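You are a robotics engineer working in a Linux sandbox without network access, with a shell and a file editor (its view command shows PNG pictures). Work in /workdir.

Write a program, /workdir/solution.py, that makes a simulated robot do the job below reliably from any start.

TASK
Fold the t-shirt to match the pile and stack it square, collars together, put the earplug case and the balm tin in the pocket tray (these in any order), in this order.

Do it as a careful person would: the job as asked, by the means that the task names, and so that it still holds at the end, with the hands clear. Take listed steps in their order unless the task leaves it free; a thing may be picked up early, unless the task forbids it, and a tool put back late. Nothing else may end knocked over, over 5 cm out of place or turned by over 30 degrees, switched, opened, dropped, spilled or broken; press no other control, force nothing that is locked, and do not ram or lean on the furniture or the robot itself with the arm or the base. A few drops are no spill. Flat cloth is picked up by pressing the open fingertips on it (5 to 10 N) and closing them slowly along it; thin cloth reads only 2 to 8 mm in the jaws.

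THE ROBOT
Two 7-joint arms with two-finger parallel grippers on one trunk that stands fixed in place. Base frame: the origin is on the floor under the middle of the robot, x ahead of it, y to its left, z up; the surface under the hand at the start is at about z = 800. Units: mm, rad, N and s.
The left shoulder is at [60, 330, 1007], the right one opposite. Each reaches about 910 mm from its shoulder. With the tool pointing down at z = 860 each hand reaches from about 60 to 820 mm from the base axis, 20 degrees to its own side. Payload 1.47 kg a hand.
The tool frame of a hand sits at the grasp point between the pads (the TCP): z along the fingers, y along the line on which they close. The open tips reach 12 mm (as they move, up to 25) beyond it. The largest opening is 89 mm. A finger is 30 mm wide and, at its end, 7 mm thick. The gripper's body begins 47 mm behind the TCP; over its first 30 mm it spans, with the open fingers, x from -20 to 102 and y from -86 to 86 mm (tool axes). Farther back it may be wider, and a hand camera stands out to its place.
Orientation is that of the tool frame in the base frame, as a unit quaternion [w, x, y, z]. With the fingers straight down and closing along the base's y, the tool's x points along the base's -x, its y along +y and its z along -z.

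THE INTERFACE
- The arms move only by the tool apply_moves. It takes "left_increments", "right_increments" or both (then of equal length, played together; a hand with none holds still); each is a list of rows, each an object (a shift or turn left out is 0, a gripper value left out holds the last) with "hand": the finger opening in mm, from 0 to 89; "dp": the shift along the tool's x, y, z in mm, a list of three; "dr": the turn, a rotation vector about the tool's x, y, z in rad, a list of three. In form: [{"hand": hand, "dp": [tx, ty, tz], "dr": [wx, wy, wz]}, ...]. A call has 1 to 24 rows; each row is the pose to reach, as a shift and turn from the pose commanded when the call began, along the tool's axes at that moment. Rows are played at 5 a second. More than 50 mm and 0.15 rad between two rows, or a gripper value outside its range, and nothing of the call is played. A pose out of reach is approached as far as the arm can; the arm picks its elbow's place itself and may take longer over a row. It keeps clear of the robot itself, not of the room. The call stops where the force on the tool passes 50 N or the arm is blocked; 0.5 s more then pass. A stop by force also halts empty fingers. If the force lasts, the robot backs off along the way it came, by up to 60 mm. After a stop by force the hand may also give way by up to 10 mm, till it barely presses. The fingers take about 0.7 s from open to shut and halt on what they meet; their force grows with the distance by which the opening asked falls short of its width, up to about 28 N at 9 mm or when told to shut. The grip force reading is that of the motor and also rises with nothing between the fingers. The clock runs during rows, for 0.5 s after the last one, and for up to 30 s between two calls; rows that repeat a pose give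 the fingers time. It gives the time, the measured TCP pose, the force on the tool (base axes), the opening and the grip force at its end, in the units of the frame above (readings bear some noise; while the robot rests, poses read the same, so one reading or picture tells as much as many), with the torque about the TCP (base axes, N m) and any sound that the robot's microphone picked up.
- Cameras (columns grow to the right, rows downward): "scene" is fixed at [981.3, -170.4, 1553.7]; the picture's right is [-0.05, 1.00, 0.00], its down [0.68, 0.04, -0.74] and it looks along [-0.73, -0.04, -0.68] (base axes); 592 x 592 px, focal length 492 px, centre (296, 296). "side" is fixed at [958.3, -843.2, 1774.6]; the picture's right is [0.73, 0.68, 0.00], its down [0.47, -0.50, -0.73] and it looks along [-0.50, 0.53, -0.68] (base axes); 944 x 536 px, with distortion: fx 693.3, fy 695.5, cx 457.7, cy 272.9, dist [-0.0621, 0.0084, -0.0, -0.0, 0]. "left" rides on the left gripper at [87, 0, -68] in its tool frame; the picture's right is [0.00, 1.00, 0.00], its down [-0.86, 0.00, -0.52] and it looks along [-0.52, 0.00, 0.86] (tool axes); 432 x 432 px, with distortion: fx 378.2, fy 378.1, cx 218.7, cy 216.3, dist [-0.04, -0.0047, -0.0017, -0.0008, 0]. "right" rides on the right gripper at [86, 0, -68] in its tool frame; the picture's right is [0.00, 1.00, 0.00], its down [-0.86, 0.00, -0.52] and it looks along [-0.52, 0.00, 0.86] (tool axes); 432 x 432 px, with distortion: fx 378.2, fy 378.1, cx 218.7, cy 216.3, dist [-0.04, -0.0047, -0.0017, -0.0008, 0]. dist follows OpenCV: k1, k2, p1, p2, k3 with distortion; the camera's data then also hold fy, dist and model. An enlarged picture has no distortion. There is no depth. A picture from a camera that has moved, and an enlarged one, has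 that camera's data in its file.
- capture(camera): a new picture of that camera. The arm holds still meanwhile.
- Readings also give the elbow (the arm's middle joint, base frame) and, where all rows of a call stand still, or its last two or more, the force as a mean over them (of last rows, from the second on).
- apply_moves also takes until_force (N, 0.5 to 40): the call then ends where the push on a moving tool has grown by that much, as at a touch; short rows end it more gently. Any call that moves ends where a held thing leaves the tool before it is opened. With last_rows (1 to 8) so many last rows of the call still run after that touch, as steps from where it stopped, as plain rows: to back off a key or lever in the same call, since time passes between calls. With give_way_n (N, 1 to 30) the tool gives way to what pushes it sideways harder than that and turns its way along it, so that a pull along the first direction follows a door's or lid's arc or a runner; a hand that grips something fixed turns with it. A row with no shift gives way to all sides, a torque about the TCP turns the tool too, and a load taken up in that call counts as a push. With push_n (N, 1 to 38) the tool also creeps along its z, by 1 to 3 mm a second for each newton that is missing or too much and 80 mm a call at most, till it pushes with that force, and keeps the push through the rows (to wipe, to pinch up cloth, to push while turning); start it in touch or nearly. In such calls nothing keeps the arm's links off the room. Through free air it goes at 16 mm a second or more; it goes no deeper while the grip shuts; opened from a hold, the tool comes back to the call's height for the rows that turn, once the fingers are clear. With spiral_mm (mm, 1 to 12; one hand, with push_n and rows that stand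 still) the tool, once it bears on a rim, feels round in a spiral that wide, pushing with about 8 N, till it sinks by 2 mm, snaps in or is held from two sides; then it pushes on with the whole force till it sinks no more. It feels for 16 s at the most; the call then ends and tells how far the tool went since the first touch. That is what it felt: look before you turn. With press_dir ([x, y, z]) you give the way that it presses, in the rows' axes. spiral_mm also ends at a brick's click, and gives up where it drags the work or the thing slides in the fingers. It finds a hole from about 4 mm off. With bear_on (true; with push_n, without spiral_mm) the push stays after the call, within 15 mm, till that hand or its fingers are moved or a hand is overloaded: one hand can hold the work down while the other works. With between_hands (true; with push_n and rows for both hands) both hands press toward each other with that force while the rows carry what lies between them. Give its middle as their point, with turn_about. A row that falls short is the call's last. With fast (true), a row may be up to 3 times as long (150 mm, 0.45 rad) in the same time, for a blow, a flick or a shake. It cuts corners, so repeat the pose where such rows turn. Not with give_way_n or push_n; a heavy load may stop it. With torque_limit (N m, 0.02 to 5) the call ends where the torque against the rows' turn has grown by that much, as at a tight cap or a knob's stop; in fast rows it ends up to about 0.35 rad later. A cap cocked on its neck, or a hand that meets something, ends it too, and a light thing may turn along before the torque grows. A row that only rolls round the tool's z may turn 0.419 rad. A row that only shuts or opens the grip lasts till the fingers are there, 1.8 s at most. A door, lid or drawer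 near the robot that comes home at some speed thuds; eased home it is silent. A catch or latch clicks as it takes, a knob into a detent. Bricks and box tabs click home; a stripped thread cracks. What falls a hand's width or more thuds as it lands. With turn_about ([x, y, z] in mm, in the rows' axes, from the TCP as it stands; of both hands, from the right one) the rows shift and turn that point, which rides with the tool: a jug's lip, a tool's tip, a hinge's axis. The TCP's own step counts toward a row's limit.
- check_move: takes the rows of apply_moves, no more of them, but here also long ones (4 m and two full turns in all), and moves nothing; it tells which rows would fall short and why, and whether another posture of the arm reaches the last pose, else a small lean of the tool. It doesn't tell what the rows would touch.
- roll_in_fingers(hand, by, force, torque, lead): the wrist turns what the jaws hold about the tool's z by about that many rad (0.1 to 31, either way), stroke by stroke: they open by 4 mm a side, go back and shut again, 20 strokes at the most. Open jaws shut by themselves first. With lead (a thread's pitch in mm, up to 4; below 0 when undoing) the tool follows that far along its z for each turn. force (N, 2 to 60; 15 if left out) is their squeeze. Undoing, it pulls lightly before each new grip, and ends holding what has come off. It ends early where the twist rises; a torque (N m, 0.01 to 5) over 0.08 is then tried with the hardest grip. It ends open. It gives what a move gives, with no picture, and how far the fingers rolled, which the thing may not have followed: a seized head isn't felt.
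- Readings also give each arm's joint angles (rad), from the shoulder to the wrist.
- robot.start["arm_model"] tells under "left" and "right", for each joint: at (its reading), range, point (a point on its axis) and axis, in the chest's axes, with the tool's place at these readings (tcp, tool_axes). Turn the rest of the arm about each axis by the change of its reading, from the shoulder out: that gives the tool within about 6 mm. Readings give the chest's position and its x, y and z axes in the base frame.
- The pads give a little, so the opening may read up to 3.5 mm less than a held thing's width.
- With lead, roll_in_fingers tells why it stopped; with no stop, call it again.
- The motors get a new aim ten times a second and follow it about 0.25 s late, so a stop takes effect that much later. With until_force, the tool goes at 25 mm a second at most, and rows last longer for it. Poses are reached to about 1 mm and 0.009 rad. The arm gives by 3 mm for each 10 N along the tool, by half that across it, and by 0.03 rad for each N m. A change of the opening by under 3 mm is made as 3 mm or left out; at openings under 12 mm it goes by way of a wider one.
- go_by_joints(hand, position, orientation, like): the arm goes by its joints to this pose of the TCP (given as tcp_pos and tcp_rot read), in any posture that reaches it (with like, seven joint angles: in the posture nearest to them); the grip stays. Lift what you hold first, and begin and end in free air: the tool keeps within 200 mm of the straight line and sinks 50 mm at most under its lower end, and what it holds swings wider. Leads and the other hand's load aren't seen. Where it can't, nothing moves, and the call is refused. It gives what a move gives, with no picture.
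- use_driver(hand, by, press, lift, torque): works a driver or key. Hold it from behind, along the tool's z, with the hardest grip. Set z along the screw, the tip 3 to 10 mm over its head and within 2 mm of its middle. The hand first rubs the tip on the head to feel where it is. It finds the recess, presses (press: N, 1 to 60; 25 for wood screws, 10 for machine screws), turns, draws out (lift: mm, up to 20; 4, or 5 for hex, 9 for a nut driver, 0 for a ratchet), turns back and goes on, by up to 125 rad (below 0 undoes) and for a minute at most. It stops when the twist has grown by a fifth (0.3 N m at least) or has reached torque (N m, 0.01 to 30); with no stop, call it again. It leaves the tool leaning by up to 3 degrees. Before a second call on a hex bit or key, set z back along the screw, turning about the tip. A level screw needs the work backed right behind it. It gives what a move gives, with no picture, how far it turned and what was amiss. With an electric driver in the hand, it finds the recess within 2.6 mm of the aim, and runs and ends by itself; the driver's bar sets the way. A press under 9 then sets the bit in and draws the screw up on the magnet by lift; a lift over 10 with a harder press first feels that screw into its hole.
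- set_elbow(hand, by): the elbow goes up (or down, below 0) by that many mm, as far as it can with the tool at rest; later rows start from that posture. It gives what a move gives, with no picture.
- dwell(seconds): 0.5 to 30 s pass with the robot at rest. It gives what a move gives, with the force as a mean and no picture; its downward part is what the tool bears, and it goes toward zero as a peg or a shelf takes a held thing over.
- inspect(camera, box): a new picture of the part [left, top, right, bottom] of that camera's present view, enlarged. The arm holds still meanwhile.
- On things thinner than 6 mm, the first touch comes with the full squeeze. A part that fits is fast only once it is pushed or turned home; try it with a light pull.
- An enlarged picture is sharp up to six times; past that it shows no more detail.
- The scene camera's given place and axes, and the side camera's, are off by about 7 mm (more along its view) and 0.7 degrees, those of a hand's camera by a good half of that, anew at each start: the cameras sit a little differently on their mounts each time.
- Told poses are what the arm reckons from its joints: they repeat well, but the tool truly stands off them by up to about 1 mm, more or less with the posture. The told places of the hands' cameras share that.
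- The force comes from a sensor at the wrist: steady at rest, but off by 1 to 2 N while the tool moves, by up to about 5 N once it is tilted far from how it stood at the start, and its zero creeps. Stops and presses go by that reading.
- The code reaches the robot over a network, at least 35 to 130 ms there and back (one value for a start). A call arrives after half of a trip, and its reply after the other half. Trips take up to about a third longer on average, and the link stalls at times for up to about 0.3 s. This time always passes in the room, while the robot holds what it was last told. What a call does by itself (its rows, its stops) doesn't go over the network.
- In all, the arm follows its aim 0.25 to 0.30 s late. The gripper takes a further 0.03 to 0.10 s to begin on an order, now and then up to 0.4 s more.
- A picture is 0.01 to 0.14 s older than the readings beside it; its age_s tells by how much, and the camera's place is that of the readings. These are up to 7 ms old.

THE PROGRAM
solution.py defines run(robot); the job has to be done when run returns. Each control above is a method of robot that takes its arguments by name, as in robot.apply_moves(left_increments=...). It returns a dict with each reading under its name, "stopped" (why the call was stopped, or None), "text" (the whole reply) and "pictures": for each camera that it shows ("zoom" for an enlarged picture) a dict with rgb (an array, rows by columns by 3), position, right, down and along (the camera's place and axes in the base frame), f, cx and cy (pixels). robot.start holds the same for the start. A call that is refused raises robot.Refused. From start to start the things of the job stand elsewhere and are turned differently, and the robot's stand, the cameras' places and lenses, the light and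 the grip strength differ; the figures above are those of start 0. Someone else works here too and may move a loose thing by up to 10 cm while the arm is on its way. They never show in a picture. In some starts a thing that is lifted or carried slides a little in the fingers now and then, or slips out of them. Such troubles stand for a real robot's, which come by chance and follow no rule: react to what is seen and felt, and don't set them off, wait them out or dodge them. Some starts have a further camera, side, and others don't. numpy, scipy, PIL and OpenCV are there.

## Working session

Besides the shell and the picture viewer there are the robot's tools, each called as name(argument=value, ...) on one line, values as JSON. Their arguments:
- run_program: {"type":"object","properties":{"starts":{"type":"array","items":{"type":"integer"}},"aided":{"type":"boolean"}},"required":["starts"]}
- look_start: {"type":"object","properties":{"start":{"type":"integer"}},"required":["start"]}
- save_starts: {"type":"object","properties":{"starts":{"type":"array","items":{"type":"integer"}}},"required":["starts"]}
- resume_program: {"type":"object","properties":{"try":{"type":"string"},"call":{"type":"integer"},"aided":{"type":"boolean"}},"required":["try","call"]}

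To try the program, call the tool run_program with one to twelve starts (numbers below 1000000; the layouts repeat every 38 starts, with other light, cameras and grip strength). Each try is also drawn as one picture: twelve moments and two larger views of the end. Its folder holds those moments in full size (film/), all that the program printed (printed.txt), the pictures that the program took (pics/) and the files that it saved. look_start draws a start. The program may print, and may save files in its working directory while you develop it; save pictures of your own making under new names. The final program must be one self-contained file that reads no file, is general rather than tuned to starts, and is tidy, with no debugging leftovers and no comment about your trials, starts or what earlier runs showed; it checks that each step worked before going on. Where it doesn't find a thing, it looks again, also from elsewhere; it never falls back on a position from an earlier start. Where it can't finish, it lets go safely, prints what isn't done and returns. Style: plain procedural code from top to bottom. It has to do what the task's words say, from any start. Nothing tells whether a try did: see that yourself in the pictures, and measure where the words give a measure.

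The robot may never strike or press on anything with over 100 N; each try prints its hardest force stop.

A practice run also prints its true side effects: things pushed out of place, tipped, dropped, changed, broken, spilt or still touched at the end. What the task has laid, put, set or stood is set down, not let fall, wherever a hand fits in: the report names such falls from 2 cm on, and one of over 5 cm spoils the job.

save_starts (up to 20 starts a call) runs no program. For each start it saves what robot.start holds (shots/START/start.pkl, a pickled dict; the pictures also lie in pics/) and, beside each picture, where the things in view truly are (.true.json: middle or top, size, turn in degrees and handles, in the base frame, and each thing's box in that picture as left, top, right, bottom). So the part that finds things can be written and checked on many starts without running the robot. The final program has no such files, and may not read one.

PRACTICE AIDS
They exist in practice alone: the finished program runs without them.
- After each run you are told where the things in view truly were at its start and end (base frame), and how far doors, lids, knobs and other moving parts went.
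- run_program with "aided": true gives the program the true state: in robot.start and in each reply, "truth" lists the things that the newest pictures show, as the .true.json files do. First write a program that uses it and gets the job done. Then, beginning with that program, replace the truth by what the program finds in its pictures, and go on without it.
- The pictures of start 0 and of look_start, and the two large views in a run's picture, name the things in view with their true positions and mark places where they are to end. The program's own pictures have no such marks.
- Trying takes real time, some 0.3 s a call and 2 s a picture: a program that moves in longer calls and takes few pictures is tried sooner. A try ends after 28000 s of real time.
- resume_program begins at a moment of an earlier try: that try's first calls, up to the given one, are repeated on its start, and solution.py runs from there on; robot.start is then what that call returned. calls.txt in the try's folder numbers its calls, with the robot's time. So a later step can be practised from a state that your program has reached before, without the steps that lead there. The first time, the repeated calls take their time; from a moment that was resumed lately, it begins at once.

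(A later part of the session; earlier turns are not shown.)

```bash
    outside = [np.maximum(np.abs(within(place, np.array(points))) - np.array(THINGS[name][3:]) / 2, 0)
               for name, place in things.items()]
    return np.linalg.norm(outside, axis=-1).min()


def in_tray(name, seen):
    return np.all(np.abs(within(seen['tray'], seen[name][0])) < np.array([68, 53]) - THINGS[name][4] / 2)


def grasp_for(name, seen):
    """The yaw and the width at which the fingers have the most room around a thing."""
    (xy, angle), (length, width) = seen[name], THINGS[name][3:]
    others = {other: place for other, place in seen.items() if other != name}
    if name == 'tin':
        choices = [(yaw, width) for yaw in range(-135, 30, 15)]
    else:
        choices = [((angle + 150) % 180 - 150, width), ((angle + 240) % 180 - 150, length)]

    def merit(choice):
        fingers = [on((xy, choice[0]), s, t * (choice[1] / 2 + 14)) for s in (-15, 0, 15) for t in (-1, 1)]
        return min(room(fingers, others), 9) - abs(choice[0] + 90) / 100
    return max(choices, key=merit)


def set_down(xy, R, floor):
    """Lower what the left hand holds; True if it came to rest at the floor's height."""
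    carry(25, left=(at(xy, 864), R))
    stopped = play(route(5, left=(at(xy, floor + 19), R)), until_force=3)
    return S['left'][0][2] < floor + 39 or 'force' not in str(stopped)


def put_away(name, other):
    """Bring a thing into the tray with the left hand, leaving the other one its half of it."""
    for _ in range(7):
        cam = look_down((S['seen'][name][0] + S['seen']['tray'][0]) / 2, 400, -80, 'left')
        seen = S['seen'] = {n: find(n, cam) or sight(n, 'left', place[0]) for n, place in S['seen'].items()}
        if in_tray(name, seen):
            return
        yaw, width = grasp_for(name, seen)
        xy, R = seen[name][0], tool(yaw)
        carry(left=(at(xy, 900), R, width + 18))
        close_up = find(name, photo('left'))
        if not close_up or np.linalg.norm(close_up[0] - xy) > 9:
            continue
        xy = (xy + close_up[0]) / 2
        carry(left=(at(xy, 858), R))
        if play(route(8, left=(at(xy, 827), R)), until_force=6) and S['left'][0][2] > 834:
            move(left=(at(xy, 900), R))
            continue
        play({'left': [(*S['left'], width - 9)] * 3})
        tray = (seen['tray'][0], seen['tray'][1] % 180 - 180)
        end = np.sign((0 if in_tray(other, seen) else within(tray, xy)[0]) - within(tray, seen[other][0])[0])
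        if abs(gap('left') - width) < 7:
            try:
                carry(20, left=(at(xy, 864), R))
                if not set_down(on(tray, 29 * end, 0), tool(tray[1]), TABLE + 4):
                    carry(20, left=(at(S['left'][0], 868), None))
                    set_down(xy, R, TABLE)
            except Trouble as trouble:
                print('The %s is picked up anew: %s' % (name, trouble))
        play({'left': [(*S['left'], width + 14)] * 3})
        move(left=(at(S['left'][0], 930), None))
    raise Trouble('the %s does not get into the tray' % name)


# ---------------------------------------------------------------- moving the pile

def margin(pile):
    """By how much both hands can work on a pile that lies there, clear of the drill and the small things."""
    def reach(s, t):
        return np.linalg.norm(from_shoulder('left', on(pile, s, t)))

    def bench(s, t):
        return on(pile, s, t) - S['bench']

    def from_drill(s, t):
        return np.linalg.norm(np.maximum([DRILL, 0] - bench(s, t), 0))
    return min(868 - reach(-148, -118), 845 - reach(192, 150), 0.6 * (on(pile, -148, -118)[0] - 360),
               from_drill(232, 150) - 35, from_drill(192, 185) - 20, DRILL - 80 - bench(55, 273)[0],
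               bench(-186, -143)[0] + 15, bench(-186, 143)[0] + 15, -35 - bench(40, 143)[1])


def work_place(home):
    """The place between the arms where the shirt is folded on the pile."""
    places = [(S['bench'] + [u, v], angle)
              for angle in range(-6, 16, 3) for u in range(170, 320, 5) for v in range(-300, -150, 5)]
    return max(places, key=lambda p: min(margin(p), 20) - 0.2 * abs(p[1] - home[1]) - 0.35 * max(p[1], 0)
               + 0.01 * (S['bench'] - p[0])[1])


def slide(h, pile, goal, spot, push):
    """Press the open fingers on a spot of the pile and take it along; a turn needs some way to go."""
    turn, shift = goal[1] - pile[1], goal[0] - pile[0]
    side = way(heading(shift) + 90)
    detour = side * np.sign(side @ way(-30)) * np.sqrt(max((9 * turn) ** 2 - shift @ shift, 0)) / 2
    halfway = (pile[0] + goal[0]) / 2 + detour
    stops = [pile, (halfway, pile[1] + turn / 2), (goal[0] + 7 * way(heading(goal[0] - halfway)), goal[1])]
    yaw = heading(from_shoulder(h, on(pile, *spot))) - pile[1]
    for pitch in range(0, 56, 3):
        poses = [fingers_on(on(stop, *spot), PILE_TOP + 3, tool(yaw + stop[1], pitch), 89) for stop in stops]
        if max(stretch(h, *pose) for pose in poses) < REACH - 5:
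            break
    carry(**{h: [(poses[0][0] + [0, 0, 110], poses[0][1], 89), poses[0]]})
    play({h: [(*S[h], None)] * 5}, push_n=push, press_dir=(-S[h][1][2]).tolist())
    sunk = [0, 0, S[h][0][2] - poses[0][0][2]]
    play(route(24, **{h: [(p + sunk, R) for p, R in poses[1:]]}), push_n=push, press_dir=(-S[h][1][2]).tolist())
    move(**{h: (S[h][0] - 50 * S[h][1][:, 2] + [0, 0, 70], None)})


def fetch(pile, goal):
    """Slide the pile toward the left hand. It shoves the crumpled shirt along, so it stops short of the goal."""
    stop = (np.array([(goal[0][0] + pile[0][0]) / 2, S['bench'][1] - 335]), (goal[1] + pile[1]) / 2)
    for push in (33, 28, 24):
        slide('right', pile, stop, (-70, -10), push)
        pile = see_shirt('right', S['right'][0][:2] + [70, 40], PILE_TOP, yaw=0)
        if np.linalg.norm(pile[0] - stop[0]) < 50:
            return pile
    raise Trouble('the pile does not slide')


def place_pile(pile, goal):
    """Draw the pile the rest of the way with the left hand."""
    swing_to('left', at(pile[0] + [-90, 200], 1090), tool(-50, 30))
    for _ in range(4):
        if margin(pile) > min(margin(goal) - 9, 6):
            break
        spot = min([(s, t) for s in range(-110, -19, 15) for t in range(20, 96, 15)],
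                   key=lambda x: np.hypot(*x) + 5 * max(np.linalg.norm(from_shoulder('left', on(pile, *x))) - 800, 0))
        slide('left', pile, goal, spot, 22)
        pile = see_shirt('left', goal[0] + [0, 15], PILE_TOP, 420, heading(from_shoulder('left', goal[0])))
    if margin(pile) < -35:
        raise Trouble('the pile does not come within reach of both hands')
    return pile


def shove(pile, goal):
    """Push the pile by its left or its near edge toward the goal; gives where it should then be."""
    gyration = 200 ** 2
    shift, turn = within(pile, goal[0]), wrap(goal[1] - pile[1])
    share = min(1, 260 / np.linalg.norm(shift))
    normal, depth, span = (-90, PILE_HALF[1], 125) if -shift[1] > shift[0] else (0, PILE_HALF[0], 85)
    slant = np.clip(wrap(heading(shift) - normal), -20, 20)
    length, centred = share * shift @ way(normal + slant), -depth * np.tan(np.radians(slant))
    across = np.clip(centred - gyration * np.radians(turn * share) / length, -span, span)
    start = (pile[0], pile[1] + normal)
    end = (pile[0] + length * way(start[1] + slant), start[1] + np.degrees((centred - across) * length / gyration))

    def finger_room(aside):
        fingers = [on(start, -depth - s, across + aside + t) for s in (0, 20, 42) for t in (-52, -44, 44, 52)]
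        return min(room(fingers, S['seen']), 6) - abs(aside) / 100

    def pose(place, back, z):
        return fingers_on(on(place, -depth - 15 - back, across), z, tool(place[1] + 180, -10), 89)
    across += max(range(-40, 41, 5), key=finger_room)
    p, R = pose(start, 20, TABLE + 3)
    swing_to('right', p + [0, 0, 170], R)
    carry(right=[(p + [0, 0, 90], R, 89), (p + [0, 0, 42], R)])
    play(route(10, right=(p, R)), until_force=5)
    move(8, right=pose(start, -4, TABLE + 3))
    move(22, right=pose(end, 0, TABLE + 3))
    back = S['right'][0] - 16 * at(way(end[1]), 0)
    move(right=[(back + [0, 0, 5], None), (back + [0, 0, 150], None)])
    return end[0], end[1] - normal


def push_home(pile, shirt, home):
    """Push the pile back to where it stood, following it by the shirt on its top."""
    rest_left()
    offset, askew = within(shirt, pile[0]), pile[1] - shirt[1]
    for _ in range(6):
        s, t = within(pile, home[0])
        if max(s, -t) < 9:
            break
        expected = shove(pile, (home[0] + ([-4, 25] if -t > 120 else [0, 0]), home[1]))
        shirt = see_shirt('right', expected[0], PILE_TOP + 14, 480)
        pile = (on(shirt, *offset), shirt[1] + askew)
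    rest_right()
    if np.linalg.norm(pile[0] - home[0]) > 45 or abs(pile[1] - home[1]) > 25:
        raise Trouble('the pile is not back in its place')


# ---------------------------------------------------------------- spreading the shirt

def rest_left():
    move(left=([380, 300, 1120], tool(-30, 15), 89))


def rest_right():
    move(right=([400, -520, 1150], tool(0, 10), 89))


def see_heap(cam, pile, near):
    """The middle of the crumpled shirt beside the pile, or None."""
    s, t = np.moveaxis(np.abs(within(pile, GRID)), -1, 0)
    heap = (plan_view(cam, TABLE + 50)[1] == 1) & ((s > 200) | (t > 150)) & (np.linalg.norm(GRID - near, axis=-1) < 240)
    return GRID[heap].mean(0) - [4, 14] if heap.sum() * CELL ** 2 > 8000 else None


def take_heap(pile):
    """Pick the crumpled shirt up by its middle and hold it high in the right hand."""
    near = on(pile, -60, 215)
    for height in (470, 470, 600, 470, 600, 470):
        middle = see_heap(look_down(near, height, 30), pile, near)
        if middle is None:
            continue
        moved, near = np.linalg.norm(middle - near), middle
        if moved > 60:
            continue
        grasp = (at(middle, TABLE + 90), tool(90))
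        carry(right=(at(middle, 1010), tool(90), 60))
        play({'right': route(right=grasp)['right'] + closing(grasp, 60)})
        if has_cloth('right'):
            carry(ease=True, right=[(at(middle, 1050), None), (at(middle, 1290), tool(28)), ([430, -540, 1350], tool(28))])
            return
        move(right=(at(middle, 1010), None, 60))
    raise Trouble('the crumpled shirt cannot be picked up')


def hanging_corners(cam):
    """The pixels where cloth that hangs into a picture from above has a low corner."""
    corners = []
    for outline in cv2.findContours(blue(cam['rgb']) & unhidden(cam), cv2.RETR_EXTERNAL, cv2.CHAIN_APPROX_NONE)[0]:
        pixels = outline[:, 0]
        if (pixels[:, 1] < 5).sum() >= 30:
            low = pixels @ [0.4, 1]
            around = np.max([np.roll(low, k) for k in range(-12, 13)], axis=0)
            corners += list(pixels[(low >= around) & (pixels[:, 1] > 10)])
    return corners


def first_cuff():
    """Take the cuff that hangs toward the left hand out of the air."""
    grip = np.array([430.0, -400, 1350])
    expected, level, R = grip + [-15, 70, -395], tool(-80, 87), tool(-80, 75)
    swing_to('left', [420, 60, 1080], tool(-80, 70), 0.5)
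    carry(left=(expected + [0, 265, 65], level, 89))
    carry(ease=True, right=(grip, tool(28)))
    for distance in (135, 135, 170, 135):
        cams = []
        for aside in (-45, 45):
            move(left=(expected - distance * level[:, 2] + [aside, 5, -10], level, 89))
            cams.append(photo('left'))
        points = [triangulate(cams, pair) for pair in product(*map(hanging_corners, cams))]
        points = [p for p, doubt in points if doubt < 4 and np.linalg.norm(p - expected) < 65]
        if not points:
            continue
        cuff = min(points, key=lambda p: p[2] + np.linalg.norm(p - expected) / 2) + [24, 2, 22]
        play({'left': route(30, left=[(cuff - 80 * R[:, 2], R), (cuff, R)])['left'] + closing((cuff, R), 89)})
        if has_cloth('left'):
            return
    raise Trouble('no cuff can be taken')


def second_cuff(pile):
    """Trail the shirt out to the right of the pile and pinch up the other cuff, which then lies farthest out."""
    def over(x, y, z):
        return at(pile[0] + [x, y], z)
    carry(left=[(S['left'][0] + [0, 110, 150], None), (over(-170, 0, 1230), tool(-80, 70)),
                (over(-55, 125, 1150), tool(-80, 60)), (over(60, 250, 1110), tool(-80, 50))],
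          right=[(None, None), (over(-140, -350, 1225), tool(-20)),
                 (over(25, -192, 1030), tool(-20)), (over(190, -35, 915), tool(-20))])
    let_go('right', opening=70, back=90)
    for offset, height in (([-30, -250], 450), ([0, -300], 560), ([-80, -200], 560)):
        cloth = GRID[plan_view(look_down(pile[0] + offset, height, 0), TABLE + 4)[1] == 1]
        sleeve = cloth[(within(pile, cloth)[:, 1] < -205) & (np.linalg.norm(cloth - pile[0] - [0, -280], axis=1) < 220)]
        if len(sleeve) > 100:
            corner = sleeve[np.argmax(sleeve @ way(-100))]
            inward = heading(cloth[np.linalg.norm(cloth - corner, axis=1) < 50].mean(0) - corner)
            pinch(right=(corner + 24 * way(inward), TABLE + 3, np.clip(inward, 20, 110), 0, 60))
            return
    raise Trouble('the second cuff is not in sight')


def span():
    """Half the distance between the two pinches."""
    left, right = (S[h][0] + 18 * S[h][1][:, 2] for h in HANDS)
    return np.linalg.norm(left - right) / 2


def lay_by_cuffs(pile):
    """Stretch the shirt between the hands and draw it over the pile; gives the middle between the cuffs."""
    aside = -80
    end = np.clip(S['bench'][0] + DRILL - 100 - on(pile, 0, 273)[0], 60, 130)
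    start = max(end - 480, (215 - on(pile, 0, aside + 300)[0]) / way(pile[1])[0])

    def hands(*stops):
        return {'left': [(at(on(pile, s, aside + half), z), tool(pile[1] - 90, pitch)) for s, z, half, pitch, _ in stops],
                'right': [(at(on(pile, s, aside - half), z), tool(pile[1] + 75, pitch)) for s, z, half, _, pitch in stops]}
    high = hands((start + 120, 1350, 280, 50, 40))
    carry(left=[(None, None)] + high['left'], right=[(S['right'][0] + [0, 0, 120], None)] + high['right'])
    carry(20, **hands((start + 120, 1350, 315, 50, 40)))
    play(route(6, **hands((start + 120, 1350, 370, 50, 40))), until_force=3)
    half = np.linalg.norm(S['left'][0] - S['right'][0]) / 2 - 6
    if half < 325 or not all(map(has_cloth, HANDS)):
        raise Trouble('the hands do not hold the two cuffs')
    carry(**hands((start, 1340, half, 50, 40), (start, min(1330, PILE_TOP + 0.93 * (end - start)), half, 50, 40),
                  (end - 120, 965, half, 60, 15), (end, 895, half, 60, 5)))
    let_go('left', 'right')
    move(left=[(S['left'][0] + [-60, 60, 30], None), ([380, 300, 1120], tool(-30, 15), 89)],
         right=[(S['right'][0] + [-30, 0, 80], None), (at(on(pile, 50, -150), 1250), tool(20, 30), 89)])
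    return on(pile, end, aside), pile[1]


# ---------------------------------------------------------------- folding

def measure_flat(pile, cuffs):
    """The ends of the line across the spread shirt along which it is folded in half.

    The shirt lies face up, with its shoulders turned back along the line between the cuffs.
    """
    for back, height in ((-130, 640), (-170, 680), (-90, 680)):
        cam = look_down(on(cuffs, back, 0), height, pile[1])
        on_bench, on_pile = plan_view(cam, TABLE + 3)[1], plan_view(cam, PILE_TOP)[1]
        left = edge(on_pile, on(cuffs, -190, 0), pile[1] + 90, (-70, 70), 120, 330)
        right = edge(on_bench, on(cuffs, -190, 0), pile[1] - 90, (-70, 70), 120, 330)
        if not left or not right:
            continue
        angle = (left[1] + right[1]) / 2
        side = (right[0], angle)
        width = within(side, left[0])[1]
        middle = (on(side, within(side, cuffs[0])[0], width / 2), angle)
        shoulders = rim(on_bench, middle[0], angle, np.linspace(-150, -80, 8), -80, 150)
        if abs(width - 460) < 45 and abs(left[1] - right[1] - 180) < 20 and np.isfinite(shoulders).any():
            line = (on(middle, np.nanmedian(shoulders) - 190, 0), angle)
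            return meet(left, line), meet(right, line)
    raise Trouble('the shirt does not lie flat')


def clear_view(pile):
    move(left=[(S['left'][0] + [20, 20, 70], None), ([400, 160, 1080], tool(-60, 20), 89)],
         right=[(S['right'][0] + [0, 0, 70], None), (at(on(pile, 60, -100), 1150), None)])
    swing_to('right', at(on(pile, -30, -40), 1230), tool(0, 30))


def cross_fold(pile, left, right):
    """Lift the shirt by the line between left and right and lay it down double, its chest on top.

    It is laid off to the right, so that the line of its left side fold comes to lie well on the pile.
    """
    line = ((left + right) / 2, heading(left - right) - 90)
    inset = max(33, within(pile, left)[1] - 126)
    flat, half = np.linalg.norm(left - right) / 2 - inset, 238 - inset
    pinch(left=(on(line, 0, flat), PILE_TOP + 3, line[1] - 90, 15, 60),
          right=(on(line, 0, -flat), TABLE + 3, line[1] - 90, 0, 60))
    spine = (on(pile, SPINE, -66), pile[1])

    def hands(*stops):
        return {h: [holding(on(place, s, side * t), z, trail(place[1] + 180, tilt) @ tool(place[1] - 90, pitch))
                    for place, s, t, z, tilt in stops] for h, side, pitch in (('left', 1, 15), ('right', -1, 0))}
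    carry(ease=True, **hands((line, 0, flat + 3, 920, 0), (line, 40, half - 4, 1120, 0), (spine, 330, half - 4, 1235, 0)))
    play(route(3, **hands((spine, 330, half + 20, 1235, 0))), until_force=2)
    if not all(map(has_cloth, HANDS)):
        raise Trouble('the shirt has left the fingers')
    half = span() - 6
    carry(**hands((spine, 372, half, 1225, 0), (spine, 350, half, 1182, 0), (spine, 200, half, 1032, 7),
                  (spine, 60, half, 905, 15), (spine, 2, half, 852, 15)))
    let_go('left', 'right')
    clear_view(pile)
    shirt = see_shirt('right', pile[0], PILE_TOP + 4, 620, 0)
    back = within(shirt, spine[0])[0]
    if abs(back + 175) > 40 or abs(shirt[1] - pile[1]) > 15:
        raise Trouble('the shirt is not folded in half')
    return shirt, back


#        pinch: opening, t on the shirt;  laying: tilt, added height, last t, last tilt
SIDE = {'left': (66, 156, 55, 8, 129, 35),
        'right': (80, 134, -40, -9, 109, 4)}
DOWN, UP = 433, 133       # height minus t on the way down, height plus t on the way back


def side_folds(pile, shirt, back):
    """Fold both sides under in one go; `back` is where the cross fold lies along the shirt.

    Both layers are pinched at the two ends of the left fold line and lifted till the shirt hangs free.
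    Going down to the right, the hands lay its right side on the pile. Coming back, they lay the middle
    over that, and the left side, which hangs under the fingers, is tucked in.
    """
    along = {'left': back + 24, 'right': min(444 + 2 * back, back + 279)}
    pinch(9, 0.9, **{h: (on(shirt, along[h], SIDE[h][1]), PILE_TOP + 5, shirt[1], 8 * (h == 'left'), SIDE[h][0])
                     for h in HANDS})
    upright = {h: spin([0, 0, 1], pile[1] - shirt[1]) @ S[h][1] for h in HANDS}
    s = {h: along[h] - back / 2 - 85 + taut for h, taut in zip(HANDS, (-1, 1))}

    def tilted(h, t, height, tilt):
        return holding(on(pile, s[h], t), PILE_TOP + height, trail(pile[1] + 90, tilt) @ upright[h])

    def pose(h, t, height, tilt):
        """The hand tilts about the fold line as far as it needs to get there, so as not to twist the cloth."""
        tilts = range(int(tilt), 92) if h == 'left' else range(-85, int(tilt) + 1)
        tilt = min(tilts, key=lambda a: abs(a - tilt) + 4 * max(stretch(h, *tilted(h, t, height, a)) - REACH + 3, 0))
        R = lean(h, *tilted(h, t, height, tilt))
        return holding(on(pile, s[h], t), PILE_TOP + height, R)

    lift, lay, fold = {}, {}, {}
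    for h, (_, across, tilt, rise, last, last_tilt) in SIDE.items():
        first, turn, level = within(pile, on(shirt, 0, across))[1], (UP - DOWN) / 2 - 25, (UP + DOWN) / 2
        while turn < -90 and stretch(h, *pose(h, turn, level + rise, tilt)) > REACH:
            turn += 3
        half = max(tilt, 0) * 0.3 + tilt / 2
        lift[h] = [pose(h, first, 70, max(tilt, 0) * 0.45), pose(h, first, 300 + rise, max(tilt, tilt / 2)),
                   pose(h, 535 - DOWN, 430 + rise, tilt), pose(h, 535 - DOWN, 535 + rise, tilt)]
        lay[h] = [pose(h, height - DOWN, height + rise, tilt) for height in (430, 335)] + [pose(h, turn, level + rise, tilt)]
        fold[h] = [pose(h, UP - level + 28, level - 28 + rise, tilt), pose(h, UP - 168, 168, half),
                   pose(h, last - 55, 72, last_tilt * 1.15 * (h == 'left')), pose(h, last, 25, last_tilt)]
    carry(32, True, **lift)
    if not all(map(has_cloth, HANDS)):
        raise Trouble('the shirt has left the fingers')
    carry(30, True, **lay)
    carry(30, True, **fold)
    let_go('left', 'right', opening=35)
    clear_view(pile)
    return see_shirt('right', pile[0], PILE_TOP + 14, 480, 0)


def is_square(pile, shirt):
    """Whether the shirt lies centred on the pile with nothing of it standing out."""
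    cloth = plan_view(look_down(on(pile, -30, 0), 520), PILE_TOP + 15)[1]
    ends = [rim(cloth, pile[0], pile[1] + side, np.linspace(-0.95, 0.95, 21) * PILE_HALF[1 - k % 2], 80, 300) - PILE_HALF[k % 2]
            for k, side in enumerate((0, 90, 180, 270))]
    return np.linalg.norm(shirt[0] - pile[0]) < 25 and abs(shirt[1] - pile[1]) < 10 and not np.any(np.array(ends) > 25)


# ---------------------------------------------------------------- the job

def give_up():
    """Lay down on the bench whatever the hands hold, and raise them."""
    low = {}
    for h in HANDS:
        p, R = S[h]
        if has_cloth(h) and p[2] > 900:
            x = np.clip(p[0], S['bench'][0] + 150, S['bench'][0] + DRILL - 120)
            low[h] = [([x, p[1], p[2]], R), ([x, p[1], 900], tool(heading(R[:2, 0] + R[:2, 2]), 30))]
    if low:
        move(30, **low)
    move(**{h: [(None, None, min(gap(h) + 25, 89))] * 3 + [(at(S[h][0], max(S[h][0][2], 1000)), None)] for h in HANDS})


def run(robot):
    S.update(robot=robot, skew={h: np.zeros(2) for h in HANDS})
    note(robot.start, True)
    load_arms(robot.start)
    undone = ['the t-shirt folded and stacked square', 'the pile back in its place',
              'the balm tin in the tray', 'the earplug case in the tray']
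    try:
        home = survey()
        goal = work_place(home)
        pile = fetch(home, goal)
        take_heap(pile)
        pile = place_pile(pile, goal)
        first_cuff()
        second_cuff(pile)
        cuffs = lay_by_cuffs(pile)
        shirt, back = cross_fold(pile, *measure_flat(pile, cuffs))
        shirt = side_folds(pile, shirt, back)
        if push_home(pile, shirt, home):
            undone.remove('the t-shirt folded and stacked square')
        undone.remove('the pile back in its place')
        put_away('tin', 'case')
        undone.remove('the balm tin in the tray')
        put_away('case', 'tin')
        undone.remove('the earplug case in the tray')
    except (Trouble, robot.Refused) as trouble:
        print('Stopped:', trouble)
        give_up()
    print('Not done: ' + ', '.join(undone) if undone else 'All done.')
E
python3 - <<'E'
s=open('/workdir/my/final.py').read()
s=s.replace('import cv2\n','from itertools import product\n\nimport cv2\n')
s=s.replace('''        pile = (on(shirt, *offset), shirt[1] + askew)
    rest_right()
    if np.linalg.norm(pile[0] - home[0]) > 45 or abs(pile[1] - home[1]) > 25:
        raise Trouble('the pile is not back in its place')
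''','''        pile = (on(shirt, *offset), shirt[1] + askew)
    if np.linalg.norm(pile[0] - home[0]) > 45 or abs(pile[1] - home[1]) > 25:
        raise Trouble('the pile is not back in its place')
    return pile, shirt
''')
s=s.replace('''        if push_home(pile, shirt, home):
            undone.remove('the t-shirt folded and stacked square')
        undone.remove('the pile back in its place')
''','''        pile, shirt = push_home(pile, shirt, home)
        undone.remove('the pile back in its place')
        if is_square(pile, shirt):
            undone.remove('the t-shirt folded and stacked square')
        rest_right()
''')
open('/workdir/my/final.py','w').write(s)
E
cat > my/t8.py <<'E'
import glob,pickle,sys
exec(open('/workdir/my/final.py').read()); np.set_printoptions(precision=0,suppress=True)
errs=[]
for run in sorted(glob.glob('/workdir/runs/0[12]*')):
    fs=sorted(glob.glob(run+'/p*_air_left.pkl'))
    if len(fs)<2 or run.split('/')[-1]<'016': continue
    cams=[pickle.load(open(f,'rb')) for f in fs[:2]]
    t=[x for x in cams[1]['truth'] or [] if x['name']=='blue crew t-shirt']
    expected=np.array([415,-330,955.])
    pts=[triangulate(cams,p) for p in product(*map(hanging_corners,cams))]
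    good=[p for p,d in pts if d<4 and np.linalg.norm(p-expected)<65]
    if not good: print(run,'none',pts); continue
    c=min(good,key=lambda p:p[2]+np.linalg.norm(p-expected)/2)
    if t:
        e=c+[28,5,9]-t[0]['own_corners'][3]; errs.append(e)
        if np.linalg.norm(e)>12: print(run,e,len(pts),len(good))
errs=np.array(errs); print(len(errs),errs.min(0),np.median(errs,0),errs.max(0))
E
python3 my/t8.py
```

```text
/workdir/runs/018_start80 [-0. 10.  8.] 1 1
/workdir/runs/018_start82 [-0. 17. 12.] 1 1
/workdir/runs/018_start84 [ 3. 10.  7.] 1 1
/workdir/runs/019_start82 [-1. 11. 10.] 1 1
/workdir/runs/020_start82 [ 0. 14. 10.] 2 1
37 [-2. -7.  1.] [1. 1. 5.] [ 4. 17. 12.]
```

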